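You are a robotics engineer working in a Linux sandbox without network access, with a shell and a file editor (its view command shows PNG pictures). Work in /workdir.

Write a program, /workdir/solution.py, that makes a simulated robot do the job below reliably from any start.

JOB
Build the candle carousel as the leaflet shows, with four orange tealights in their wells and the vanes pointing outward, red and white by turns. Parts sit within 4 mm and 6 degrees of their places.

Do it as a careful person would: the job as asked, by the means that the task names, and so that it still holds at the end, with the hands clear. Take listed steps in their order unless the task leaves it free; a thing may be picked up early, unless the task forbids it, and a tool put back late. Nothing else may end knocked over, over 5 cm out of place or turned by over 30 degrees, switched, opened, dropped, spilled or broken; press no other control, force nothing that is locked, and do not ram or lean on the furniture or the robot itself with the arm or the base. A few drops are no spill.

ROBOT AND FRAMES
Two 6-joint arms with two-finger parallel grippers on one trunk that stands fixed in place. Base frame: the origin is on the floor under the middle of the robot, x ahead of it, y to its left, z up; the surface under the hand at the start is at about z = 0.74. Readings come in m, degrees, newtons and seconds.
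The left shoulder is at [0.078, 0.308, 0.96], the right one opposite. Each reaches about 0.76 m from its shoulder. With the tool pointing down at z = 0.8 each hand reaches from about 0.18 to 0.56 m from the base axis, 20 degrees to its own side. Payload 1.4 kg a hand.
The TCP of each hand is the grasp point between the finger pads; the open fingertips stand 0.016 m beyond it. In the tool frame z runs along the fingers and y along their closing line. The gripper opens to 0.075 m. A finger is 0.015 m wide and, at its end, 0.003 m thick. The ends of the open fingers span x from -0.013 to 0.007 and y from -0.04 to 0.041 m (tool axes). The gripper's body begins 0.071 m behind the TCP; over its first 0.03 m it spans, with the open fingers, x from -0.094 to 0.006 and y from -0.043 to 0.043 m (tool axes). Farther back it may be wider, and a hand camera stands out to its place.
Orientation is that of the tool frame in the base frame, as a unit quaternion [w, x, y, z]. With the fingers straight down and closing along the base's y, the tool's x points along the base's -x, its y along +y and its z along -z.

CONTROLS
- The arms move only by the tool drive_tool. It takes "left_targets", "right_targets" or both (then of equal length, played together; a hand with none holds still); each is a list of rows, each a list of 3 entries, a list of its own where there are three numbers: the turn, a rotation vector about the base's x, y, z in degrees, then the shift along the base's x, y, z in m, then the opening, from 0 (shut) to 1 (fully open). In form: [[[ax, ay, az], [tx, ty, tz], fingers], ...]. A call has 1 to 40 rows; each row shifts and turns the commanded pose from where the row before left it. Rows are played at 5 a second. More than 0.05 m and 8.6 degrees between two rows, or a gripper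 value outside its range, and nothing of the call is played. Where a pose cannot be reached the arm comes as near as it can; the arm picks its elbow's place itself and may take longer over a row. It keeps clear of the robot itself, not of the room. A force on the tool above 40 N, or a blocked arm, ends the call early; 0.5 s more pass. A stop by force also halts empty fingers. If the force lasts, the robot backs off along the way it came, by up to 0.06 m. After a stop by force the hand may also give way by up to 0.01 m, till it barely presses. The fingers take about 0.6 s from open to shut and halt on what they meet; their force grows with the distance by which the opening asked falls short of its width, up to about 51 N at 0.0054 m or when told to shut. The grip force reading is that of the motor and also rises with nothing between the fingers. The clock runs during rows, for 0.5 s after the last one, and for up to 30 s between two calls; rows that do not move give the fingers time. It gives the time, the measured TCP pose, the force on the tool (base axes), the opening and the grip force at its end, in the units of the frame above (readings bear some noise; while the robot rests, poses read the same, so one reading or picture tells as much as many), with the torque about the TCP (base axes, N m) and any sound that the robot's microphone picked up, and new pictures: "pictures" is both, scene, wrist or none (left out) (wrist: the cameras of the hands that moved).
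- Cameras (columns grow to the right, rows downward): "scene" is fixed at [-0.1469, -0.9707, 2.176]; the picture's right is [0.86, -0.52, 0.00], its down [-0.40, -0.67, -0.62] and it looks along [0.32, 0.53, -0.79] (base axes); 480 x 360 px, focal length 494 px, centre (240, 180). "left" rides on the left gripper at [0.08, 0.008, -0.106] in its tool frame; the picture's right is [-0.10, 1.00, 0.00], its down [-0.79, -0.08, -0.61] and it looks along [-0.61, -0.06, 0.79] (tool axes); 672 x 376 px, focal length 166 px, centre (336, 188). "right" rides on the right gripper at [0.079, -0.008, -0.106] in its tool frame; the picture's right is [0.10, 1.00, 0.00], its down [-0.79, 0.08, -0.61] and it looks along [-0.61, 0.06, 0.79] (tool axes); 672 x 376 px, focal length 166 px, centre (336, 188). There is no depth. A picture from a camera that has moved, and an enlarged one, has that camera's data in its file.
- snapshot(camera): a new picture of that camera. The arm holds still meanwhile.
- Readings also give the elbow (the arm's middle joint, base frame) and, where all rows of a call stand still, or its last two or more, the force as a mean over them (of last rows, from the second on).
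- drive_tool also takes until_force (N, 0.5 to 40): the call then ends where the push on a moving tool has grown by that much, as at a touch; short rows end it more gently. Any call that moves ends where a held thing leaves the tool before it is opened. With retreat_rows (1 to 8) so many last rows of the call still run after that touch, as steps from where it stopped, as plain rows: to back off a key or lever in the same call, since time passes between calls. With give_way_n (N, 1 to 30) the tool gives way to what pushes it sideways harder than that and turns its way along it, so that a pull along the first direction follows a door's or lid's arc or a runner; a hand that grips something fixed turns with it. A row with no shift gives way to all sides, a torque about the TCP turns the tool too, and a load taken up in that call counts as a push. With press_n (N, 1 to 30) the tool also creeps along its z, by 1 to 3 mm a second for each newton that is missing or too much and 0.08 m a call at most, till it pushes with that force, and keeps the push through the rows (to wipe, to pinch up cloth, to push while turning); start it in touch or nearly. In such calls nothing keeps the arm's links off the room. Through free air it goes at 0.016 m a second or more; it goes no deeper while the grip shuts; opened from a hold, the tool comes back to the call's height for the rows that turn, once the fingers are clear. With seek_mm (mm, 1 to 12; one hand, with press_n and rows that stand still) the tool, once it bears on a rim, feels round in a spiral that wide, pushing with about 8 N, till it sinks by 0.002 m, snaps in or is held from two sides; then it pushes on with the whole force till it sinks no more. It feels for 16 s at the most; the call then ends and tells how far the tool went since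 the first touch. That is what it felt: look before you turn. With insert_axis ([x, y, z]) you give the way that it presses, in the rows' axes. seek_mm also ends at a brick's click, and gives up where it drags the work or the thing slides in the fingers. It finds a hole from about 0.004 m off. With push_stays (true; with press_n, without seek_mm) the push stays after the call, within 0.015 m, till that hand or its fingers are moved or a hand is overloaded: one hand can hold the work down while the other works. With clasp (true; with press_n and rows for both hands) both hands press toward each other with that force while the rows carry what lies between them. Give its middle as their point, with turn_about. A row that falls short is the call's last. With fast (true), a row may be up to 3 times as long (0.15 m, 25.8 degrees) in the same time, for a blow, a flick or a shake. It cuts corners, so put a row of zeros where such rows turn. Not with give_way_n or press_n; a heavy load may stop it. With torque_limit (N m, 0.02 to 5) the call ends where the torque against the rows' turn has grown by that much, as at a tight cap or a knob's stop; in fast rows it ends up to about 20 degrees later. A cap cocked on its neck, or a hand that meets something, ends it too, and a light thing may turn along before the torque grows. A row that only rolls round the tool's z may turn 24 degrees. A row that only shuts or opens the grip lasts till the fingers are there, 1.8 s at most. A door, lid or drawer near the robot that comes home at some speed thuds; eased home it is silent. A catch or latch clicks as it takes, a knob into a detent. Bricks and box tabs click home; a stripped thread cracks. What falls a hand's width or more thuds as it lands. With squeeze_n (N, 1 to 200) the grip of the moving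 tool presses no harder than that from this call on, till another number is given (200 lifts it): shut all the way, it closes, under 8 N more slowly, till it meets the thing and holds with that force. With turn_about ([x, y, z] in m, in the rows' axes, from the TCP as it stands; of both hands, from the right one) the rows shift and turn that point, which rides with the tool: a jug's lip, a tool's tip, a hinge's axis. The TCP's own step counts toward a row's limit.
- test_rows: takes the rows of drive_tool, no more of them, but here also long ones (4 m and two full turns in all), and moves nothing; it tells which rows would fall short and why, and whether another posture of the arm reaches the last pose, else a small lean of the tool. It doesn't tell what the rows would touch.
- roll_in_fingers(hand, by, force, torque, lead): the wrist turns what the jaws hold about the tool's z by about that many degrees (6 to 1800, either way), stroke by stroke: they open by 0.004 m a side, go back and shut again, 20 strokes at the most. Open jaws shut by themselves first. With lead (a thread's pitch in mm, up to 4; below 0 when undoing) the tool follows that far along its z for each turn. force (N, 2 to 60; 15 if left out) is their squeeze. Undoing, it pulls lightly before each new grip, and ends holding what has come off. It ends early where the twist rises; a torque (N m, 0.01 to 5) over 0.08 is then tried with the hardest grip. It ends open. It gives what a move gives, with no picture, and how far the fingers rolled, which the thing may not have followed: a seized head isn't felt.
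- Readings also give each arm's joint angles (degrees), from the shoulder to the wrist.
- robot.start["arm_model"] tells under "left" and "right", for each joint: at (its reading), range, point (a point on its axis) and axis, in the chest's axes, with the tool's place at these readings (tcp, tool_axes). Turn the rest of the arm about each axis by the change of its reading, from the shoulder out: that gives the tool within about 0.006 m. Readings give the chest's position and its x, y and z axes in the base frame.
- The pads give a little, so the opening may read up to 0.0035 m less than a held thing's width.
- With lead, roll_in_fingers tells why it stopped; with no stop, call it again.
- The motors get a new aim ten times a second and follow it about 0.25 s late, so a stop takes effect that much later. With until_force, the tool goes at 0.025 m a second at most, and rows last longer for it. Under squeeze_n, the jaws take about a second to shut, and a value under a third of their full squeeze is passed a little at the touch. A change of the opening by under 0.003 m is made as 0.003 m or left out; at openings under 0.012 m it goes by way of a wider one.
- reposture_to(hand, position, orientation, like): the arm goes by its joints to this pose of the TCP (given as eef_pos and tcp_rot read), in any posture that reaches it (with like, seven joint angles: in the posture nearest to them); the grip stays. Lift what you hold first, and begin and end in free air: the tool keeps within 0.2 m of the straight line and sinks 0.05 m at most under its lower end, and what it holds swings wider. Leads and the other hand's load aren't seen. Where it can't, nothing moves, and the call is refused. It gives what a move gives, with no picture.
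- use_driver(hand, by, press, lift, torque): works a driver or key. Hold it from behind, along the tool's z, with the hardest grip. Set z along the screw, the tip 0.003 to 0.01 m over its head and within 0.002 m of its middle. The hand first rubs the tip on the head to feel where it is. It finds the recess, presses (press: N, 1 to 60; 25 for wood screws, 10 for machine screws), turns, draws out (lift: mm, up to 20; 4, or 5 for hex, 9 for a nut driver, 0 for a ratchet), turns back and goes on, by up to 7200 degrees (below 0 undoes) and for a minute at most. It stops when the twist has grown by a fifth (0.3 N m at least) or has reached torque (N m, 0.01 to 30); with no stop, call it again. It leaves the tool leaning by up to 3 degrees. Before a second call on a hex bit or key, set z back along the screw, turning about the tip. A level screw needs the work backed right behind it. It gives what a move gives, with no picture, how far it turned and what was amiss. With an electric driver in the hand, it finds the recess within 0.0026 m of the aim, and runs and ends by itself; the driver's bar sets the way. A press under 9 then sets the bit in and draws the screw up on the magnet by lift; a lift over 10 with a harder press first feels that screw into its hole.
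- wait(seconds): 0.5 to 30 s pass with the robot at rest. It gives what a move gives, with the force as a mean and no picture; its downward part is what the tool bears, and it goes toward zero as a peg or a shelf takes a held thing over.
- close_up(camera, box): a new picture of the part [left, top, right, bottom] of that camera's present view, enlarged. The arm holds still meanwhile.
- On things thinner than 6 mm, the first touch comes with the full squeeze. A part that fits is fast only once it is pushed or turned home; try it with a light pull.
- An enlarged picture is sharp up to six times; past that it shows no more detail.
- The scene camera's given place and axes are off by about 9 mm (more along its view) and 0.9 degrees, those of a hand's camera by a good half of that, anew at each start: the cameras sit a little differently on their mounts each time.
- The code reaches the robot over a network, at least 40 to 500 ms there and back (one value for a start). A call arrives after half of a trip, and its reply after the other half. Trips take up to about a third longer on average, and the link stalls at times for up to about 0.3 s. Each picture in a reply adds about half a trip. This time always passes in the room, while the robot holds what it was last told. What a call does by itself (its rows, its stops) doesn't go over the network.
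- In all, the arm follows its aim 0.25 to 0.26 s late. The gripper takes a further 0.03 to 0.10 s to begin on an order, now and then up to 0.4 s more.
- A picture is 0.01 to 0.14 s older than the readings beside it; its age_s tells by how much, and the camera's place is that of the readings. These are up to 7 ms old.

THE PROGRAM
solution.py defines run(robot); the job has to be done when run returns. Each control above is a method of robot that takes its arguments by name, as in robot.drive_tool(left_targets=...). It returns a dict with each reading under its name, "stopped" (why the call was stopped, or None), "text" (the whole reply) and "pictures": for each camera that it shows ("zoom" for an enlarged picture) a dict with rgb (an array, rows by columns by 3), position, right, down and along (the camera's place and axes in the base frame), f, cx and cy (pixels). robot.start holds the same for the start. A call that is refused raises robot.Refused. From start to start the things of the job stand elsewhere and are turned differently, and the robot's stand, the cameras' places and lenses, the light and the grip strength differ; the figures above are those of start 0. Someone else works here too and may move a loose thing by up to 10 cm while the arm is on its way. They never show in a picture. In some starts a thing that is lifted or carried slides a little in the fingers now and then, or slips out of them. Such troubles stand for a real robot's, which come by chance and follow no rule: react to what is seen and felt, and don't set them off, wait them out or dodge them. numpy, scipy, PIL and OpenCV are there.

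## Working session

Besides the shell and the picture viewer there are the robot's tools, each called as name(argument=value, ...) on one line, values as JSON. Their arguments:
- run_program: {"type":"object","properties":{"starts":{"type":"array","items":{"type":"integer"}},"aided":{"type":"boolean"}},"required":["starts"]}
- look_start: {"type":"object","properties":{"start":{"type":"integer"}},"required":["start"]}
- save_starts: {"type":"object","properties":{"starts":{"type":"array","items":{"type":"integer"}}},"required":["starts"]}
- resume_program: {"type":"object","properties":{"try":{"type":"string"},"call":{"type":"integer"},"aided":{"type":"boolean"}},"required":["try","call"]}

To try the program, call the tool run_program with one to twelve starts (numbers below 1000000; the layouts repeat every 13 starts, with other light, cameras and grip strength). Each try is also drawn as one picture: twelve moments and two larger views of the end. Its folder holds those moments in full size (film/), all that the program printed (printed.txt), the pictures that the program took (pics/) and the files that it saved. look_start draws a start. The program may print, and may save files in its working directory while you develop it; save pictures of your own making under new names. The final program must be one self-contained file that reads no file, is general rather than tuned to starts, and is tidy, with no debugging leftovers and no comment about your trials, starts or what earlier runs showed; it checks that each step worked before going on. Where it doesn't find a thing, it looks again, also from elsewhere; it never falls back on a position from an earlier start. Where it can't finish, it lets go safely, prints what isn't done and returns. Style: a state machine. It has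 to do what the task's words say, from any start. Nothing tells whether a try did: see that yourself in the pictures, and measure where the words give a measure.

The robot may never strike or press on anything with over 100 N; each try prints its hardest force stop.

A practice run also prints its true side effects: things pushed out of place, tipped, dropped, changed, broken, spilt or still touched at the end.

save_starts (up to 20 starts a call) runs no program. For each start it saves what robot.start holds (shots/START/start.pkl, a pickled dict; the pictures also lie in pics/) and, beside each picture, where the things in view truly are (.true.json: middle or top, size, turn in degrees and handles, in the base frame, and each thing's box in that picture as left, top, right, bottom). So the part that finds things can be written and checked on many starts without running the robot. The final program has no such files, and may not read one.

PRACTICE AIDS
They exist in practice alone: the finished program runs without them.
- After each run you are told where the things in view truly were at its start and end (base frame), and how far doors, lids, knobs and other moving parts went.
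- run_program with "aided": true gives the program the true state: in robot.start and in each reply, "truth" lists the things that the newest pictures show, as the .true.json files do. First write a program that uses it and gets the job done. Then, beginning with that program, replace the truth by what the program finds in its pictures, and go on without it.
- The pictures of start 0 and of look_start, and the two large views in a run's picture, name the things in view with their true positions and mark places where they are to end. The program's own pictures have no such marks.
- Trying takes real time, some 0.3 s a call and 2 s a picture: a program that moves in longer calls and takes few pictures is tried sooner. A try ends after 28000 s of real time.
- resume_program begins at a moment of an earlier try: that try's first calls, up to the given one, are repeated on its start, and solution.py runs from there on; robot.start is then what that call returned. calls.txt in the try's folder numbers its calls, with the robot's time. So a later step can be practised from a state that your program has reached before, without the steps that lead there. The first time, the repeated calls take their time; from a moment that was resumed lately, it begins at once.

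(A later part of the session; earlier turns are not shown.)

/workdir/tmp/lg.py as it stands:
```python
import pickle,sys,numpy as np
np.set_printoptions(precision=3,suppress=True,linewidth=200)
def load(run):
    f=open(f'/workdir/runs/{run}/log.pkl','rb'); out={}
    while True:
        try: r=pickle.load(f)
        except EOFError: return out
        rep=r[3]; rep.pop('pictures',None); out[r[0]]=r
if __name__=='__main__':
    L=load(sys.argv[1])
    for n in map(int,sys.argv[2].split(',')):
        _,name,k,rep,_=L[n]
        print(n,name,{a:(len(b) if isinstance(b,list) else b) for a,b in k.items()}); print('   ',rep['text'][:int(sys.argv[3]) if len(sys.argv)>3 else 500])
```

```bash
cd /workdir && cat src/d_grips.py src/d_parts.py
```

```text
# ---------------------------------------------------------------- ways to hold the parts

class Grip:
    """The tool's pose in the frame of a part that it holds, across a width. good tells if it will do for fitting.
    A grip that is askew takes the part by its edges; the pads may then turn it square."""

    def __init__(self, G, width, cost=0.0, good=True, askew=False, source=None):
        self.G, self.width, self.cost, self.good, self.askew, self.source = G, width, cost, good, askew, source or self

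    def turned(self, spin):
        return Grip(pose(rot(EZ * spin)) @ self.G, self.width, self.cost, self.good, self.askew, self.source) if spin else self

    def resembles(self, G):
        return np.linalg.norm(gap(G, self.G) / np.repeat([0.013, 0.42], 3)) < 1

    def fits(self, width):
        """Whether fingers that have shut to this width can have the part between them."""
        return (0.008 if self.askew else self.width) - 0.004 < width < self.width + 0.005

    @property
    def twists(self):
        """Whether the pads may turn the part by much."""
        return self.askew and self.width > 0.0095

    @property
    def wide(self):
        """The opening with which the fingers come."""
        return min(OPEN, self.width + (0.009 if self.askew else 0.014))

    @property
    def loose(self):
        """The opening with which they go."""
        return min(OPEN, self.width + 0.009)


def grips_at(shape, point, closing, way, width, bite, pitches, cost=0.0, good=True, askew=False):
    """Grips on a point that lies bite (mm) deep between the pads, pitched about the closing line from way."""
    found = []
    for sense, pitch in itertools.product((1, -1), pitches):
        R = frame(way, sense * cross(closing, way)) @ rot(-EY * pitch * RAD)
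        G = pose(R, np.array(point) * MM - R @ (-0.0005, 0, FINGERTIP - bite * MM))
        if min(clearance(jaws_shape(round(width + 1.5)), G, shape, np.eye(4), 0.01), clearance(PALM, G, shape, np.eye(4), 0.01) - 0.006) > 0:
            found.append(Grip(G, width * MM, cost + (wrap(pitch - 25, 360) / 60) ** 2 * good, good and -10 <= pitch <= 65, askew))
    return found


def round_grips(kind, *bands):
    """Grips across a round part; a band gives height, width, bite and cost."""
    pitches = sorted({*range(-20, 66, 10), *range(-165, 181, 15)} - {-15, 15, 45})
    grips = [g for h, width, bite, cost in bands for g in grips_at(kind.shape, (0, 0, h), EY, -EZ, width, bite, pitches, cost)]
    return [g for g in grips if g.G[1, 1] > 0]


def vane_grips():
    shape, blade = RED_VANE.shape, rot(BLADE_PITCH * EX)
    grips = []
    for x, z, bite, cost in ((11, 7, 4, 0), (16, 7, 4, 0.1), (3, 7, 4, 0.2), (13, 9, 3, 0.4)):
        grips += grips_at(shape, (x, 0, z), EY, -EZ, 8, bite, range(-165, 181, 15), cost)
    for x, roll in itertools.product((12, 16), (4, -4, 8, -8)):
        R = rot(roll * RAD * EX)
        grips += grips_at(shape, (x, 0, 8), R[:, 1], -R[:, 2], 8 + abs(roll) / 7, 3.5, range(-30, 46, 15), roll ** 2 / 16, askew=True)
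    for way in (EY, -EY):
        grips += grips_at(shape, (15, 0, 6.25), EZ, way, 12.5, 3.5, range(-45, 46, 15), 0.5, False)
        grips += grips_at(shape, (0, 0, -6), EX, way, 8, 3, range(-60, 61, 20), 1.0, False)
        grips += grips_at(shape, blade @ (64, -8 * way[1], 0) + BLADE_AXIS * EZ, blade[:, 2], blade @ way, 2.2, 7,
                          range(-40, 41, 20), 0.4, False)
    grips += grips_at(shape, (0, 0, -9.5), EX, EZ, 8, 3, range(-60, 61, 15), 0.8, False)
    for roll in [a * RAD for a in range(0, 360, 15) if a % 90]:
        R, width = rot(roll * EX), 8 * abs(math.cos(roll)) + 12.5 * abs(math.sin(roll))
        cost = 1.2 + abs(wrap(roll, math.pi / 2))
        for bite, more in ((6, 0), (3.5, 0.8)):
            grips += grips_at(shape, (14, 0, 6.25), R[:, 1], -R[:, 2], width, bite, range(-60, 61, 20), cost + more, False, True)
    return grips + grips_at(shape, (72, 0, BLADE_AXIS), blade[:, 2], -EX, 2.2, 7, range(-40, 41, 20), 0.3, False)


@functools.lru_cache(maxsize=None)
def forks():
    """Ways to straddle a seated vane, over its root or its blade."""
    places = (((16, 0, 8), 8), ((34, 0, 3), 25), ((34, 0, 3), 33))
    return [g for point, width in places for g in grips_at(RED_VANE.shape, point, EY, -EZ, width, 4, range(-60, 76, 15))]


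@functools.lru_cache(maxsize=None)
def grips_of(kind):
    if kind in VANES:
        return vane_grips() if kind is RED_VANE else grips_of(RED_VANE)
    return round_grips(kind, *{
        TEALIGHT: [(11.5, 38, 3, 0), (13, 38, 2.5, 0.4)],
        SPINDLE: [(55, 6, 9, 0), (75, 6, 9, 0), (95, 6, 9, 0.2), (120, 6, 9, 0.6)],
        TREE: [(51, 30, 3, 0.1), (35, 40, 3, 0.1), (18, 50, 6, 0), (66.5, 20, 3, 0.6)],
        HUB: [(-12, 59.8, 7, 0), (-7, 59.8, 5, 0.2)],
        FINIAL: [(13, 16, 6, 0.2), (18, 16, 5, 0), (22, 16, 4, 0.3)]}[kind])


# ---------------------------------------------------------------- the things of the job

TABLE = 0.74
WELLS = [np.array([a, b, 0]) * 50.26 for a in (1, -1) for b in (1, -1)]
SOCKETS = [k * math.pi / 3 for k in range(6)]
SOCKET_RADIUS = 21.6
BLADE_AXIS, BLADE_PITCH = 6.25, 30 * RAD


def square(half, z):
    return [(-half, -half, z), (half, -half, z), (half, half, z), (-half, half, z)]


def base_shape():
    s = Shape(3)
    s.box((-82, -82, -26), (82, 82, 0), keep=lambda a, b: max(a[2], b[2]) == 0)
    for centre, outer, inner, tone in [(np.zeros(3), 31.97, 28.19, 'red')] + [(w, 24.67, 21.56, 'yellow') for w in WELLS]:
        s.circle(centre, outer, tone=tone)
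        s.circle(centre, inner, out=-1, tone=tone)
    return s.done()


def board_shape(*racks):
    s = Shape(4)
    s.box((-130, -110, -9), (130, 110, 0), keep=lambda a, b: min(a[2], b[2]) == 0)
    for x0, x1, y0, y1, height in racks:
        s.box((x0, y0, 0), (x1, y1, height))
    return s.done()


def leaflet_shape():
    s = Shape(5)
    lean = np.array([math.sin(31 * RAD), 0, math.cos(31 * RAD)])
    ends = [[(0, y, 0), (200, y, 0), 300 * lean + y * EY] for y in (-240, 240)]
    s.prism(*ends, keep=lambda a, b: a[0] == b[0] == 0)
    for y in (-210, 210):
        s.line(y * EY, 100 * lean + y * EY, cross(lean, EY), cross(lean, EY), y * EY, 'any')
    return s.done()


def tealight_shape():
    s = Shape(vague=0.45)
    s.turned([(19, 0), (19, 14.7)], rims=False)
    s.cones.clear()
    s.circle(14.8 * EZ, 18.6, tone='warm')
    return s.done()


def spindle_shape():
    s = Shape()
    s.turned([(1.5, 0), (3, 3), (3, 147), (1, 150)], 'yellow', rims=False)
    s.circle(150 * EZ, 1, (1, 0.5), (0, 1), tone='any')
    s.circle(np.zeros(3), 1.5, (0, -1), (1, -0.5), tone='any')
    return s.done()


def tree_shape():
    s = Shape()
    s.turned([(12, 0), (12, 12), (25, 12), (25, 22), (20, 28), (20, 38), (15, 44), (15, 54), (10, 60), (10, 70), (5, 76)])
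    return s.done()


def hub_shape():
    s = Shape()
    s.turned([(29.9, -30), (29.9, -1), (28.9, 0)])
    for a in SOCKETS:
        s.socket(SOCKET_RADIUS * heading(a), heading(a))
    return s.done()


def finial_shape():
    s = Shape()
    s.turned([(1.5, -10), (3, -8.5), (3, 0), (8, 0), (8, 25), (1, 41)], 'yellow', rims=False)
    s.circle(np.zeros(3), 8, (0, -1), (1, 0), tone='yellow')
    return s.done()


def vane_shape():
    s = Shape()
    s.box((-4, -4, 0), (28.7, 4, 12.5))
    s.prism(square(4, -12), square(4, 0))
    s.prism(square(2.5, -13.5), square(4, -12))
    rim = [(26, 9.1), (72, 22), (80, 18), (84, 8)]
    rim = [(x, -y) for x, y in rim] + rim[::-1]
    s.prism(*[[rot(BLADE_PITCH * EX) @ (x, y, z) + BLADE_AXIS * EZ for x, y in rim] for z in (-1.07, 1.07)])
    return s.done()


def turns(yaws, rolls=(0,), pitches=(0,)):
    return [rot(y * RAD * EZ) @ rot(p * RAD * EY) @ rot(r * RAD * EX) for y in yaws for p in pitches for r in rolls]


class Kind:
    """What a sort of thing looks like and how it may lie. patch is the part of it that has its colour."""

    def __init__(self, name, shape, colour, blob, lies, pixel=2.0, patch=None, folds=0, mark=0.75):
        self.name, self.shape, self.colour, self.pixel, self.folds = name, shape, colour, pixel * MM, folds
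        self.patch = patch or shape.pieces
        points = np.vstack(self.patch)
        self.heart = (points.min(0) + points.max(0)) / 2
        self.span = np.linalg.norm(points - self.heart, axis=1).max()
        self.blob, self.mark, self.level = blob * MM, mark, np.ptp(points[:, 2]) < 0.1 * self.span or name == 'base'
        self.squeeze = 12 if colour == 'wax' else 25
        self.lies = [(R, -((shape.corners - self.heart) @ R[2]).min()) for R in lies]

    def turn_between(self, A, B):
        """By how much two poses differ in their turn, leaving out what looks the same (folds: 0 is round)."""
        return np.linalg.norm(gap(self.nearest(A, B), B)[3:])

    def nearest(self, T, other):
        """Of the poses that look the same as T, the one that is turned most like the other."""
        M = T[:3, :3].T @ other[:3, :3]
        spin = math.atan2(M[1, 0] - M[0, 1], M[0, 0] + M[1, 1])
        return T @ pose(rot(EZ * (spin - (wrap(spin, 2 * math.pi / self.folds) if self.folds else 0))))


def disc(r, z):
    return [np.array([r * heading(a) + z * EZ for a in np.arange(20) * math.pi / 10]) * MM]


def leaning(*leans):
    return turns([0]) + turns(range(0, 360, 15), pitches=leans)


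BOARD_TOP = np.array(square(1, 0)) * (0.13, 0.11, 1)
LEAFLET_FOOT = [np.array([(x, y, 1.66 * x) for x in (0, 0.015) for y in (-0.21, 0.21)])]
VANE_LIES = turns(range(0, 360, 12), range(0, 360, 30), (-14, 0, 14))

BASE = Kind('base', base_shape(), 'wood', 55, turns(range(0, 90, 5)), 5, folds=4, mark=0.65)
VANE_BOARD = Kind('vane board', board_shape((-93, 103, -24, -4, 15), (-93, 103, 88, 108, 15)), 'black', 80,
                  turns(range(-40, 41, 5)), 6, [BOARD_TOP.clip(None, (1, 0.086, 1))], 1, 0.52)
SPINDLE_BOARD = Kind('spindle board', board_shape((80.5, 109, -20.5, 101, 22)), 'black', 80,
                     turns(range(-40, 41, 5)), 6, [BOARD_TOP], 1, 0.6)
LEAFLET = Kind('leaflet', leaflet_shape(), 'white', 40, turns(range(-21, 22, 3)), 5, LEAFLET_FOOT, 1, 0.45)
TEALIGHT = Kind('tealight', tealight_shape(), 'wax', 11, leaning(15, 30), 1.2, disc(18.4, 15))
SPINDLE = Kind('spindle', spindle_shape(), 'brass', 4, turns([0]) + turns(range(0, 180, 4), pitches=(78, 90, 102)),
               1.8, mark=0.64)
TREE = Kind('tree', tree_shape(), 'green', 14, leaning(18, 40, 65, 88, 106), mark=0.68)
HUB = Kind('hub', hub_shape(), 'wood', 18, leaning(15, 30, 90), folds=6)
FINIAL = Kind('finial', finial_shape(), 'brass', 6, leaning(75, 90, 105), 1.2)
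RED_VANE = Kind('red vane', vane_shape(), 'red', 10, VANE_LIES, folds=1)
WHITE_VANE = Kind('white vane', RED_VANE.shape, 'white', 10, VANE_LIES, folds=1)

BOARDS = (VANE_BOARD, SPINDLE_BOARD)
FLAT = (BASE, LEAFLET) + BOARDS
VANES = (RED_VANE, WHITE_VANE)
PLAY = {SPINDLE: doubt(0.5, 2), HUB: doubt((2.5, 2.5, 0.7), (2.5, 2.5, 5))}
RACKED = {SPINDLE: [pose(None, (0.0947, 0.076, 0.002))], FINIAL: [pose(None, (0.0947, 0.006, 0.022))],
          **dict.fromkeys(VANES, [pose(rot(-EZ * math.pi / 2), (x, y, 0.015)) for x in (-0.076, 0.004, 0.084) for y in (-0.014, 0.098)])}
```

```bash
cd /workdir && cat src/f_arm.py src/g_scene.py
```

```text
# ---------------------------------------------------------------- arms

OPEN, SHUT, FINGERTIP = 0.075, 0.003, 0.016
STANDOFF, HOVER = 0.035, 0.022
JOINT_SETS = [list(s) for n in range(7) for s in itertools.combinations(range(6), n)]


@functools.lru_cache(maxsize=None)
def jaws_shape(opening):
    """Both fingers in the tool frame; the opening is in mm."""
    s = Shape()
    stations = [(16, -5, 0, 2.65), (1.7, -17.6, 0, 5.2), (-10.9, -29.1, 0.75, 7.4), (-26, -42.6, 1.6, 13.7),
                (-36, -53, 2.2, 17.9), (-50, -90, 3.1, 23.7)]
    for side in (1, -1):
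        rings = [[(x, side * (opening / 2 + y), z) for x, y in ((6, inner), (back, inner), (back, outer), (6, outer))]
                 for z, back, inner, outer in stations]
        for a, b in zip(rings, rings[1:]):
            s.prism(a, b, 'dark', lambda p, q: p[2] == q[2] == 16 or (p[2] != q[2] and (q[2] > -40 or p[0] > 0)))
        s.box((-94, side * opening / 2, -70), (6, side * (opening / 2 + 28), -50), None)
    return s.done()


def jaws(width):
    return jaws_shape(round(width / MM))


def palm_shape():
    """The rail, the camera's rod and the camera."""
    s = Shape(3)
    s.box((-94, -45, -101), (6, 45, -70), None)
    s.box((-20, -13, -114), (45, 13, -98), None)
    s.box((45, -23, -124), (99, 23, -89), None)
    return s.done()


PALM = palm_shape()


class Arm(Node):
    """One arm. As a frame it is the tool, where it truly is; q are the true joint angles."""

    # The filter's flaws per joint: offset, sag under the load, play, and what is left over.
    FLAWS = np.array([[1.0, 1.0, 1.2, 2.5, 2.5, 2.5], [0, 0.08, 0.1, 0.5, 0.7, 0],
                      [0.04, 0.05, 0.05, 0.04, 0.04, 0.05], [0.13, 0.17, 0.25, 0.35, 0.25, 0.3]]) * RAD
    USUAL = np.array([[0] * 6, [0, 0.05, 0, 0.3, 0.4, 0], [-0.14, -0.05, -0.03, -0.04, -0.06, 0], [0] * 6]) * RAD
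    # How far the aim has to lead a joint before it moves up or down against its friction: unloaded, and per N m.
    FRICTION = np.array([[0.57, 0.39, 0.36, 1.03, 1.25, 0.84], [-0.51, -0.35, -0.82, -1.13, -1.19, -0.86]]) * RAD
    BINDING = np.array([[0, 0.12, 0.12, 0.37, 0, 0], [0, -0.2, -0.11, -0.2, 0, 0]]) * RAD
    SCATTER = np.array([0.08, 0.09, 0.15, 0.13, 0.08, 0.1]) * RAD
    SPAN = np.array([[-110, -70, 27, -90, 14, -120], [110, 120, 160, 90, 166, 120]]) * RAD
    RADII = np.array([0.045] * 4 + [0.04] * 5 + [0.042, 0.04, 0.04, 0.034, 0.034])

    def __init__(self, robot, side, belief):
        self.robot, self.side, self.sign, self.belief = robot, side, 1 if side == 'left' else -1, belief
        start = robot.start
        self.chain = Chain(start['arm_model'][side], pose(np.array(start['chest axes']).T, start['chest position']))
        self.shoulder = self.chain.points[0]
        lever = carry(-self.shoulder)
        self.parent = Node(belief, np.eye(4), None, lever @ doubt([1.5, 1.5, 5], [0.4, 0.7, 0.05]) @ lever.T)
        self.flaws = self.USUAL.copy()
        self.slot = belief.enrol(self, np.diag(self.FLAWS.ravel() ** 2))
        self.mount = pose(frame([-0.609, -0.06 * self.sign, 0.791], [-0.097 * self.sign, 0.9953, 0]),
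                          [0.0798, 0.008 * self.sign, -0.1061])
        self.camera = Node(belief, self.mount, self, doubt([5, 3.5, 5], 0.6))
        self.motors, self.play = None, np.zeros(6)
        self.read(start)
        self.aims_at(self.motors, 0)
        self.opening, self.friction, self.cast = 1.0, self.FRICTION.copy(), np.zeros(2)
        self.partner = self.held = self.grip = None

    @property
    def load(self):
        return self.held and (self.held.shape, self.held.local)

    def absorb(self, step):
        self.flaws += step.reshape(4, 6)
        self.place()

    def place(self):
        self.q = self.motors + (self.flaws * self.weights).sum(0)
        self.local, self.J = self.chain.jacobian(self.q)
        self.low = np.maximum(self.chain.low, self.SPAN[0]) + self.flaws[0]
        self.high = np.minimum(self.chain.high, self.SPAN[1]) + self.flaws[0]

    def own_jacobian(self):
        return np.hstack([self.J * w for w in self.weights])

    def loads(self, q):
        """The torque of the arm's own weight at each joint."""
        T, P, A = self.chain.links(q)
        places = np.array([P[0], *((P[1:4] + P[2:5]) / 2), P[5], apply(T, (-0.044, 0, -0.09))])
        beyond = np.triu(np.ones((6, 6))) * [0, 1.24, 0.85, 0.46, 0.35, 0.6]
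        levers = beyond @ places - beyond.sum(1)[:, None] * P
        return 9.81 * (levers[:, 0] * A[:, 1] - levers[:, 1] * A[:, 0])

    def follow(self, T, q):
        """Takes in where the motors are, from the tool's pose as read and rough joint angles."""
        guess, J = self.chain.jacobian(q)
        trust = np.repeat([1e4, 1e3], 3)
        q = q + np.linalg.lstsq(np.vstack([J * trust[:, None], np.eye(6) * 1.5e3]),
                                np.r_[gap(guess, T) * trust, np.zeros(6)], rcond=None)[0]
        if self.motors is not None:
            moved = q - self.motors
            self.play = np.clip(self.play + moved / (0.15 * RAD) * (np.abs(moved) > 0.05 * RAD), -1, 1)
            keep = np.exp(-((np.abs(moved) + 0.3 * np.abs(moved).max()) / (25 * RAD)) ** 1.3)
            self.flaws[3] *= keep
            self.unsettle(keep)
        self.motors, self.weights = q, np.array([np.ones(6), self.loads(q), self.play, np.ones(6)])
        self.place()

    def unsettle(self, keep):
        self.belief.fade(slice(self.slot.stop - 6, self.slot.stop), keep, np.diag((1 - keep ** 2) * self.FLAWS[3] ** 2))

    def read(self, reply):
        self.width = reply[self.side + '_gripper_width']
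        self.follow(from_reading(reply[self.side + '_eef_pos'], reply[self.side + '_tcp_rot']),
                    np.array(reply[self.side + '_joint angles'])[Chain.JOINTS] * RAD)

    def pose_at(self, q):
        return self.parent.T @ self.chain.forward(q)

    def balls(self, q):
        """The tool's pose, and the middles of balls that cover the links."""
        T, P, A = self.chain.links(q)
        motor = unit(P[4] - P[5] - (P[4] - P[5]) @ A[5] * A[5])
        middles = [*np.linspace(P[1], P[2], 5)[1:], *np.linspace(P[2], P[3], 6)[1:], P[4] + 0.025 * motor, P[4],
                   (P[3] + P[5]) / 2, P[5] - 0.01 * T[:3, 2], P[5] + 0.02 * T[:3, 2]]
        return self.parent.T @ T, apply(self.parent.T, middles)

    def solve(self, T):
        """Joint angles for one pose or many, and how far they are from their ends and from awkward postures."""
        q = self.chain.inverse(inv(self.parent.T) @ T)
        return q, np.nan_to_num(np.minimum(q - self.low, self.high - q).min(-1), nan=-1.0)

    def lens(self, T=None):
        whole = self.robot.start['pictures'][self.side]
        C = self.camera.T if T is None else T @ self.camera.local
        return Lens(C, whole['f'], whole['rgb'].shape[1::-1], (whole['cx'], whole['cy']))

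    def view(self, picture):
        C = pose(frame(picture['along'], picture['right']), picture['position'])
        self.follow(C @ inv(self.mount), self.motors)
        return View(picture, self.camera.T, self.cast)

    def look(self, points, border=0.008):
        """A picture that shows the points as large as is of use."""
        lens = self.lens()
        uv, depth = lens.project(np.atleast_2d(points))
        scale = lens.f / np.maximum(depth, 0.03)
        low = np.clip(uv - border * scale[:, None], 0, lens.size).min(0)
        high = np.clip(uv + border * scale[:, None], 0, lens.size).max(0)
        half = lens.size / 2 * min(1, max(*((high - low) / lens.size), 1 / 6, 0.2 * MM * scale.mean()))
        centre = np.clip((low + high) / 2, half, lens.size - half)
        box = [int(round(x)) for x in (*(centre - half), *(centre + half))]
        return self.view(self.robot.close_up(camera=self.side, box=box)['pictures']['zoom'])

    def drive(self, aims, **options):
        """Plays the motors' aims, in rows that are short enough. The robot adds up the rows as it rounds them."""
        rows = []
        for aim in np.clip(aims, self.chain.low + 0.3 * RAD, self.chain.high - 0.3 * RAD):
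            step = gap(self.command, self.chain.forward(aim))
            count = int(max(np.linalg.norm(step[:3]) / 0.044, np.linalg.norm(step[3:]) / (7.6 * RAD))) + 1
            for q in np.linspace(self.aim, aim, count + 1)[1:]:
                step = gap(self.command, self.chain.forward(q))
                shift, turn = np.round(step[:3], 4), np.round(step[3:] / RAD, 2)
                rows.append([turn.tolist(), shift.tolist(), self.opening])
                self.command = nudged(self.command, np.r_[shift, turn * RAD])
            self.aim = aim
        for first in range(0, len(rows), 40):
            reply = self.robot.drive_tool(**{self.side + '_targets': rows[first:first + 40]}, **options)
            self.read(reply)
            if reply['stopped']:
                for arm in (self, self.partner):
                    arm.aims_at(arm.motors, 4)
                raise Setback(f'the {self.side} arm was stopped: {reply["stopped"]}')
            if 'out of reach' in reply['text']:
                self.aims_at(self.motors + self.lead(0, self.q), 6)
                raise Setback(f'the {self.side} arm fell short')

    def aims_at(self, aim, astray):
        """Takes note of where the robot aims the motors; the next astray moves are to show that more exactly."""
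        self.aim, self.command, self.astray, self.leaning = aim.copy(), self.chain.forward(aim), astray, np.zeros(6)

    def lead(self, way, q):
        """How far the aim has to lead the joints for them to move that way (1 or -1), or to stay put (0)."""
        up, down = self.friction + self.BINDING * np.abs(self.loads(q))
        return (up + down) / 2 + way * (up - down) / 2

    def motor_step(self, q):
        return q - self.q - self.flaws[1] * (self.loads(q) - self.weights[1])

    def move(self, path, pace=0.04):
        """Runs through the joint angles of path, each joint led by its friction; pace is in m a row."""
        goals = [self.motors] + [self.motors + self.motor_step(q) for q in path]
        steps = [gap(self.chain.forward(a), self.chain.forward(b)) for a, b in zip(goals, goals[1:])]
        marks = np.cumsum([0] + [max(np.linalg.norm(s[:3]), 0.33 * np.linalg.norm(s[3:]), 1e-6) for s in steps])
        times = np.linspace(0, 1, int(1.35 * marks[-1] / pace) + 3)
        times = marks[-1] * (0.3 * times + 0.7 * times ** 2 * (3 - 2 * times))
        ways = np.diff(goals, axis=0)
        ways = np.sign(ways) * (np.abs(ways) > 0.04 * RAD)
        aims = [np.array([np.interp(t, marks, column) for column in np.transpose(goals)]) for t in times]
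        aims = [q + self.lead(ways[min(np.searchsorted(marks, t, 'right'), len(ways)) - 1], q) for t, q in zip(times, aims)]
        self.leaning = np.zeros(6)
        self.drive(aims + [aims[-1]] * 3 + [goals[-1] + self.lead(0, goals[-1])])
        note('move', self.side, (goals[-1] - goals[0]) / RAD, (self.motors - goals[-1]) / RAD)
        miss = (goals[-1] - self.motors) * (np.abs(goals[-1] - goals[0]) > 1 * RAD)
        if self.astray:
            self.aims_at(self.aim - self.astray / 10 * miss, self.astray - 1)
        else:
            self.friction += 0.2 * np.clip(miss, -0.6 * RAD, 0.6 * RAD) * (ways[-1] == [[1], [-1]])
            self.friction = np.clip(self.friction, self.FRICTION - 0.6 * RAD, self.FRICTION + 0.6 * RAD)

    def relax(self):
        """Aims each joint where it is, so that the arm neither creeps nor presses on anything."""
        self.leaning = np.zeros(6)
        self.drive([self.motors + self.lead(0, self.q)] * 2)

    def fingers(self, width, squeeze=10):
        self.opening = min(1.0, width / OPEN)
        self.drive([self.aim] * (3 if width else 7), squeeze_n=squeeze)

    def glide(self, T, pace=0.008, wholly=True):
        """Goes straight to the pose T; if not wholly, then as far as the arm can."""
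        step = gap(self.T, T)
        count = int(np.linalg.norm(step[:3]) / 0.009) + 1
        q, room = self.solve(np.array([nudged(self.T, step * (k + 1) / count) for k in range(count)]))
        reached = np.minimum.accumulate(room) > -1 * RAD
        if not reached[-1 if wholly else 0] or (wholly and room[-1] < 0.5 * RAD):
            raise Setback(f'the {self.side} arm cannot reach')
        self.move(list(q[reached]), pace)

    def withdraw(self):
        """Draws the fingers back along themselves."""
        self.glide(backed(self.T, STANDOFF), wholly=False)

    def best_step(self, point, step, weights):
        """Joint steps for a small step of a point of the hand; weights @ error tells how much an error matters.
        A joint that is left stuck stays exact, so only those move that gain more than they scatter."""
        J = weights @ carry(point - self.T[:3, 3]) @ np.kron(np.eye(2), self.parent.T[:3, :3]) @ self.J
        want, options = weights @ step, []
        scatter = self.SCATTER / (1, 1, math.sin(self.q[2] / 2), 1, 1, 1)
        for joints in JOINT_SETS:
            A, dq = J[:, joints], np.zeros(6)
            dq[joints] = np.linalg.solve(A.T @ A + 300 * np.eye(len(joints)), A.T @ want)
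            cost = ((J @ dq - want) ** 2).sum() + ((A * scatter[joints]) ** 2).sum() + 0.3 * len(joints)
            outside = (np.minimum(self.q + dq - self.low, self.high - self.q - dq)[joints] < 0).any()
            options.append((cost + 1e3 * outside, joints, dq))
        return min(options, key=lambda option: option[0])[2]

    def nudge(self, point, step, weights):
        """Takes such a step if it does any good. A joint is first led a little short; while it goes on the same way,
        it keeps leaning on its friction."""
        dq = self.best_step(point, step, weights)
        if not dq.any():
            return False
        way, q = np.sign(dq), self.q + dq
        note('before nudge', self)
        dq = self.motor_step(q) * np.abs(way)
        going_on = (way == self.leaning) & (way != 0)
        aim = np.where(going_on, self.aim, self.motors + self.lead(way, q) - way * 0.15 * RAD) + dq
        self.drive(np.linspace(aim - dq, aim, int(np.linalg.norm(step[:3]) / 0.004) + 2)[1:])
        self.leaning = way
        note('nudge', dq / RAD, (self.motors - Dev.motors) / RAD, going_on * 1)
        return True


# ---------------------------------------------------------------- the scene

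INVENTORY = list(FLAT) + [HUB, TREE] + [TEALIGHT] * 4 + [FINIAL, SPINDLE] + list(VANES) * 3
WARM = ('wood', 'wax', 'brass')
GRID = 0.003
WORK_AREA = np.stack(np.meshgrid(np.arange(0.1, 0.8, GRID), np.arange(-0.62, 0.66, GRID), TABLE + 0.02), -1)[:, :, 0]


class Scene:
    """Both arms and all things, kept up to date from the hand cameras."""

    def __init__(self, robot):
        self.belief = Belief()
        self.arms = [Arm(robot, side, self.belief) for side in ('left', 'right')]
        self.arms[1].partner, self.arms[0].partner = self.arms
        self.things = [Thing(self.belief, kind) for kind in INVENTORY]
        self.base, self.surveyed = self.things[0], False

    def of_kind(self, *kinds):
        return [t for t in self.things if t.kind in kinds]

    def loose(self):
        return [t for t in self.things if t.kind not in FLAT and not t.seat]

    def blockers(self, *skip):
        found = [(t.shape, t.T) for t in self.things if t.known and t not in skip]
        return found + [(s, arm.T) for arm in self.arms if arm not in skip for s in (jaws(arm.width), PALM)]

    def masks(self, kind, skip=None):
        """What has to be left out of a picture before the kind's colour is judged."""
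        alike = WARM if kind.colour in WARM else (kind.colour,)
        masks = [(jaws(arm.width).pieces + PALM.pieces[:2], arm.T) for arm in self.arms]
        for t in self.things:
            if t.known and t is not skip and (t.kind.colour in alike or kind in BOARDS or t.kind is LEAFLET):
                masks.append((t.shape.pieces, t.T))
            elif t.known and t.kind in BOARDS and kind.colour in WARM[:2]:
                masks.append((t.shape.pieces[1:], t.T))
        return masks

    def look(self, arm, node, points, border=0.006):
        """A picture of some points of the node, wide enough for what is in doubt."""
        H = node.against(arm.camera)
        return arm.look(points, border + 2 * math.sqrt(np.trace(H[:3] @ self.belief.P @ H[:3].T)))

    def weigh(self, arm, node, fit):
        """Corrects the belief by a fit, unless the two are too far apart for both to be right."""
        step, H = gap(node.T, fit.T), fit.rows @ node.against(arm.camera)
        values, turn = fit.values + fit.rows @ step, np.linalg.norm(step[3:])
        bend = doubt(turn * (0.1 * turn + 0.5 * np.linalg.norm(step[:3])) / MM, 0.3 * turn ** 2 / RAD)
        noise = fit.noise + fit.rows @ bend @ fit.rows.T
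        fit.surprise = values @ np.linalg.solve(H @ self.belief.P @ H.T + noise, values)
        if fit.surprise > 45:
            return False
        self.belief.correct(H, values, noise * max(1.0, fit.surprise / 12))
        fit.view.C = arm.camera.T
        return True

    def measure(self, arm, view, node, shape, least=0.55):
        """Fits the shape where the node is thought to be; tells whether the picture bears that out."""
        view.C, H = arm.camera.T, node.against(arm.camera)
        fit = Fit(view, shape, node.T, H @ self.belief.P @ H.T * 1.5 + doubt(0.2, 0.2), self.blockers(node))
        note('before', node)
        good = fit.support >= least and fit.shown > 0.12 and self.weigh(arm, node, fit)
        note('measure', arm.side, node, good, fit)
        return good

    def track(self, arm, view, thing, slack, tries=20):
        """Measures a thing that may have shifted by slack (a covariance in its parent's axes), if it is still there."""
        if self.measure(arm, view, thing, thing.shape, 0.75):
            return True
        H, kind = thing.against(arm.camera), thing.kind
        covariance = H @ self.belief.P @ H.T + thing.axes() @ slack @ thing.axes().T + doubt(1.5, 0.5)
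        blockers, masks = self.blockers(thing), self.masks(kind, thing)
        steps = RANDOM.multivariate_normal(np.zeros(6), covariance, tries) * np.linspace(0, 1.3, tries)[:, None]
        fits = [Fit(view, thing.shape, nudged(thing.T, step), covariance / 2, blockers) for step in steps]
        fits = sorted(fits, key=lambda fit: -fit.support)[:6]
        mark, fit = max(((fit.support + 0.2 * likeness(view, kind, fit.T, masks), fit) for fit in fits), key=lambda m: m[0])
        note('track', kind.name, round(mark, 2), round(fit.support, 2), gap(thing.T, fit.T) / np.repeat([MM, RAD], 3))
        if mark < 0.55 or fit.shown < 0.12:
            return False
        seen = inv(view.C) @ kind.nearest(fit.T, thing.T)
        if self.weigh_again(arm, view, thing, seen):
            return True
        if mark < 0.72:
            return False
        thing.loosen(slack)
        arm.unsettle(np.full(6, 0.7))
        return self.weigh_again(arm, view, thing, seen)

    def settle(self, thing):
        """Corrects the belief where it has the thing sunk into the table or a board."""
        corners = thing.corners
        depths = TABLE - corners[:, 2]
        for board in self.of_kind(*BOARDS):
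            on_board = apply(inv(board.T), corners)
            depths = np.where((np.abs(on_board) < BOARD_TOP.max(0) - (0.004, 0.004, -1)).all(1), -on_board[:, 2], depths)
        k = np.argmax(depths)
        note('settle', round(depths[k] / MM, 1))
        if depths[k] > 0:
            self.belief.correct(thing.jacobian(corners[k])[2:3], depths[k:k + 1], (0.5 * MM) ** 2)

    def seeds(self, view, kind, skip=None):
        """Places where the picture has a spot of the kind's colour and size that nothing known explains."""
        if kind is LEAFLET:
            return [self.base.middle + (x, y, -0.003) for x, y in ((0.22, 0.03), (0.3, -0.05))]
        if kind in BOARDS:
            return [p for p in [self.beside_base(kind)] if view.inside(view.project(p)[0])]
        field = ramp(view.field(kind.colour, WORK_AREA, self.masks(kind, skip)), 0.35, 0.9)
        size = kind.blob / GRID
        spots = cv2.GaussianBlur(field, (0, 0), size) - cv2.GaussianBlur(field, (0, 0), 2.2 * size)
        peaks = (spots == ndimage.maximum_filter(spots, int(kind.span / GRID))) & (spots > 0.12)
        return WORK_AREA[peaks][np.argsort(-spots[peaks])]

    def first_doubt(self, kind, view, T):
        """How well a silhouette tells the pose: well across the line of sight, poorly along it."""
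        if kind in FLAT:
            return doubt(12, 5) if kind is BASE else doubt([14, 14, 4], [1, 1, 4])
        ray = unit(apply(T, kind.heart) - view.eye)
        covariance = doubt(2, 11)
        covariance[:3, :3] += np.outer(ray, ray) * (0.008 / min(ray[2], -0.4)) ** 2
        lever = carry(T[:3, 3] - apply(T, kind.heart))
        return lever @ covariance @ lever.T

    def guesses(self, view, thing, point):
        kind, floor = thing.kind, TABLE + (0 if thing.kind in FLAT else 0.006)
        if self.base.known and kind not in FLAT:
            top = view.on_level(view.project(point)[0], self.base.T[2, 3])
            floor = top[2] if np.abs(apply(inv(self.base.T), top)).max() < 0.075 else floor
        match = Match(view, kind, point, self.masks(kind, thing), 0.8 if kind in BOARDS else 0.6)
        return match.guesses(floor, 8 if kind.folds == 1 else 4)

    def board_of(self, kind):
        return self.of_kind(VANE_BOARD if kind in VANES + (VANE_BOARD,) else SPINDLE_BOARD)[0]

    def rack_of(self, thing):
        """The board in one of whose holes the thing stands, if there is one."""
        board = self.board_of(thing.kind)
        steps = [gap(board.T @ place, thing.T) for place in RACKED.get(thing.kind, []) if board.known]
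        upright = thing.T[2, 2] > math.cos(15 * RAD)
        return board if upright and any(np.linalg.norm(step[:3]) < 0.015 for step in steps) else None

    def beside_base(self, kind):
        """Roughly where the kind's board lies: the vanes come on the right of the base, the other parts on its left."""
        board = self.board_of(kind)
        return board.middle if board.known else self.base.middle + (0, -0.27 if board.kind is VANE_BOARD else 0.29, 0)

    def likely(self, kind, point):
        """Whether the point is on or near the board on which the kind comes."""
        board = self.board_of(kind)
        return kind in FLAT or (board.known and (np.abs(apply(inv(board.T), point))[:2] < (0.23, 0.19)).all())

    def judge(self, thing, T, views, covariance=None):
        """Refines a guess in each of the pictures in turn; gives how well they bear it out, and the result."""
        kind, marks, blockers, masks = thing.kind, [], self.blockers(thing), self.masks(thing.kind, thing)
        covariance = self.first_doubt(kind, views[0], T) if covariance is None else covariance
        for view in views:
            fit = Fit(view, kind.shape, T, covariance, blockers)
            marks.append(math.sqrt(fit.support * max(likeness(view, kind, fit.T, masks), 0)))
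            T, covariance = fit.T, fit.covariance + doubt(1.5, 1.5)
        return np.mean(marks), T

    def adopt(self, arm, view, thing, T, covariance=None):
        """Takes the thing to be where a search of the picture has found it."""
        T = thing.kind.nearest(T, thing.T)
        seen = inv(view.C) @ T
        if thing.kind in FLAT:
            level = pose(frame(EZ, T[:3, 0]), [*T[:2, 3], TABLE - thing.shape.corners[:, 2].min()])
            thing.reset(level, None, doubt([40, 40, 0.1 if thing is self.base else 1], [0.03, 0.03, 10]))
        else:
            thing.reset(T, None, covariance)
        thing.known = True
        self.weigh_again(arm, view, thing, seen)
        return True

    def weigh_again(self, arm, view, thing, seen):
        """Weighs a pose in the camera's frame that may be far from the belief, in two goes."""
        for _ in range(2):
            fit = Fit(view, thing.shape, view.C @ seen, doubt(2, 2), self.blockers(thing))
            if not fit.support or not self.weigh(arm, thing, fit):
                return False
        return True

    def find(self, arm, view, thing, points):
        """Searches the picture round the points for the thing; points that lead nowhere are used up.
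        One picture tells poorly how a thing leans, so the free holes of its rack are tried first."""
        kind, board = thing.kind, self.board_of(thing.kind)
        for T in [board.T @ place for place in RACKED.get(kind, []) if board.known]:
            if not any(t.known and np.linalg.norm(t.T[:3, 3] - T[:3, 3]) < 0.015 for t in self.loose()):
                mark, T = self.judge(thing, T, [view], doubt(3, 2))
                note('find', 'racked', kind.name, round(mark, 2))
                if mark > kind.mark * (1 if kind in VANES else 0.65):
                    return self.adopt(arm, view, thing, T, doubt(4, 3))
        while points:
            marks = [self.judge(thing, T, [view]) for T in self.guesses(view, thing, points.pop(0))]
            mark, T = max(marks, key=lambda m: m[0], default=(0, None))
            note('find', kind.name, round(mark, 2), T if T is None else apply(T, kind.heart))
            if mark > kind.mark:
                return self.adopt(arm, view, thing, T, 2 * self.first_doubt(kind, view, T))
        return False

    def sight_base(self, arm, view):
        """Measures the base, which ties the arms together, also where it shows far from where it is expected."""
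        base = self.base
        if self.measure(arm, view, base, base.shape, 0.7):
            return True
        marks = [self.judge(base, T, [view]) for p in self.seeds(view, BASE, base)[:2] for T in self.guesses(view, base, p)]
        mark, T = max(marks, key=lambda m: m[0], default=(0, None))
        note('base again', round(mark, 2))
        if mark < BASE.mark:
            return False
        if not self.weigh_again(arm, view, base, inv(view.C) @ BASE.nearest(T, base.T)):
            self.adopt(arm, view, base, T)
        return True

    def scan(self, arm, view, kinds=INVENTORY, anywhere=False):
        """Looks in the picture for the things that are missing."""
        for kind in dict.fromkeys(kinds):
            missing = [t for t in self.of_kind(kind) if not t.known]
            points = self.seeds(view, kind) if missing else []
            points = [p for p in points if anywhere or self.likely(kind, p)][:len(missing) + 3]
            for thing in missing:
                if self.find(arm, view, thing, points):
                    points = [p for p in points if np.linalg.norm(p - thing.middle) > 0.6 * kind.span]
```

```bash
cd /workdir && ./py tmp/lg.py 027_start23 356 3000; cat tmp/d13.py; cat tmp/cp.py; grep -n "setback" runs/027_start16/notes.txt | head -5; grep -n "state" runs/027_start16/notes.txt | tail -60 | head -20
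```

```text
356 drive_tool {'right_targets': 9}
    clock: 714.2
left_eef_pos: [0.2644, 0.3606, 1.0274]
left_tcp_rot: [0.067, -0.118, 0.991, 0.018]
left_wrist_force: [0.3, -0.7, 0.5]
left_wrist_torque: [0.05, 0.05, 0.02]
left_gripper_width: 0.0637
left_gripper_force: 0.1
left_joint angles: [-15.4, -9.5, 0.0, 101.6, 80.0, 90.9, -1.9]
left_elbow: [0.0369, 0.2939, 1.2201]
right_eef_pos: [0.2505, 0.2001, 0.7828]
right_tcp_rot: [-0.117, 0.935, -0.242, -0.23]
right_wrist_force: [2.1, -0.6, 3.3]
right_wrist_torque: [-0.12, 0.03, 0.09]
right_gripper_width: 0.0642
right_gripper_force: 0.1
right_joint angles: [64.7, 62.8, 0.0, 54.6, 53.4, 61.4, -83.9]
right_elbow: [0.169, -0.07, 1.081]
right hand out of reach, approached as far as the arm can: row 4 (row 4: the arm would meet the robot's body; short by 0.004 m and 0.0 degrees)
right joints allow a turn about the tool's z of: [50.0, -30.0]
chest position: [0.0, -0.0002, 0.9601]
chest axes: [[1.0, 0.0, 0.0], [0.0, 1.0, 0.0], [0.0, 0.0, 1.0]]
import sys,time; sys.path.insert(0,'/workdir/tmp')
from cp import *
np.set_printoptions(precision=1,suppress=True,linewidth=200)
for run in sys.argv[1:]:
  n=int([l.split()[0] for l in open(path(run)+'/notes.txt') if 'state CHOOSE' in l][0])
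  m,job=at(run,n); sc=job.scene; m.note=lambda *a:None
  for t in sc.of_kind(*m.VANES):
    if not sc.rack_of(t): t.known=False
  for t in sc.of_kind(*m.VANES):
    if t.known:
        pl=m.Planner(sc,t); s=[]
        for a,ch in pl.starts.items():
            ii=ch.possible(40)
            s.append(f'{a.side[0]}{len(ii)}: '+' '.join(f"{ch.best(i)[0]:.1f}/w{ch.grips[i].width*1e3:.1f}x{m.apply(ch.grips[i].G,(0,0,0.012))[0]*1e3:.0f}" for i in ii[:4]))
        print(run,t.T[:3,3]*1e3,*s)
import sys; sys.path.insert(0,'/workdir')
from rp import *
def at(run,n,own=False):
    m=module(run,own); m.Dev.robot=Player(entries(path(run)),n,n); m.Dev.out=sys.stdout
    job,state=m.restore(f'{path(run)}/cp_{n}.pkl'); m.Dev.job=job; m.Dev.robot.start=m.Dev.first; m.Dev.hook=lambda *a:None
    return m,job
1188:662 setback no way is found to take or push the red vane
1348:766 setback no way is found to take or push the red vane
1366:774 setback no way is found to take or push the red vane
1388:786 setback no way is found to take or push the red vane
1403:792 setback no way is found to take or push the red vane
1390:788 state CHOOSE red vane clock 1447.2 real 1919 cpu 99
1391:788 state LOCATE red vane clock 1447.2 real 1919 cpu 99
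1401:792 state PLAN red vane clock None real 1930 cpu 102
1402:792 state DISLODGE red vane clock None real 1931 cpu 102
1404:792 state RECOVER red vane clock None real 1931 cpu 102
1408:796 state CHOOSE red vane clock None real 1940 cpu 103
1409:796 state LOCATE red vane clock None real 1940 cpu 103
1420:801 state PLAN red vane clock None real 1958 cpu 105
1421:801 state DISLODGE red vane clock None real 1958 cpu 106
1423:801 state RECOVER red vane clock None real 1958 cpu 106
1429:807 state CHOOSE red vane clock None real 1968 cpu 107
1430:807 state LOCATE red vane clock None real 1968 cpu 107
1440:811 state PLAN red vane clock None real 1981 cpu 109
1441:811 state DISLODGE red vane clock None real 1981 cpu 110
1443:811 state RECOVER red vane clock None real 1982 cpu 110
1444:813 state CHOOSE red vane clock 1514.6 real 1984 cpu 110
1445:813 state LOCATE red vane clock 1514.6 real 1984 cpu 110
1455:817 state PLAN red vane clock None real 1995 cpu 112
1456:817 state DISLODGE red vane clock None real 1996 cpu 112
1458:817 state RECOVER red vane clock None real 1996 cpu 112
```

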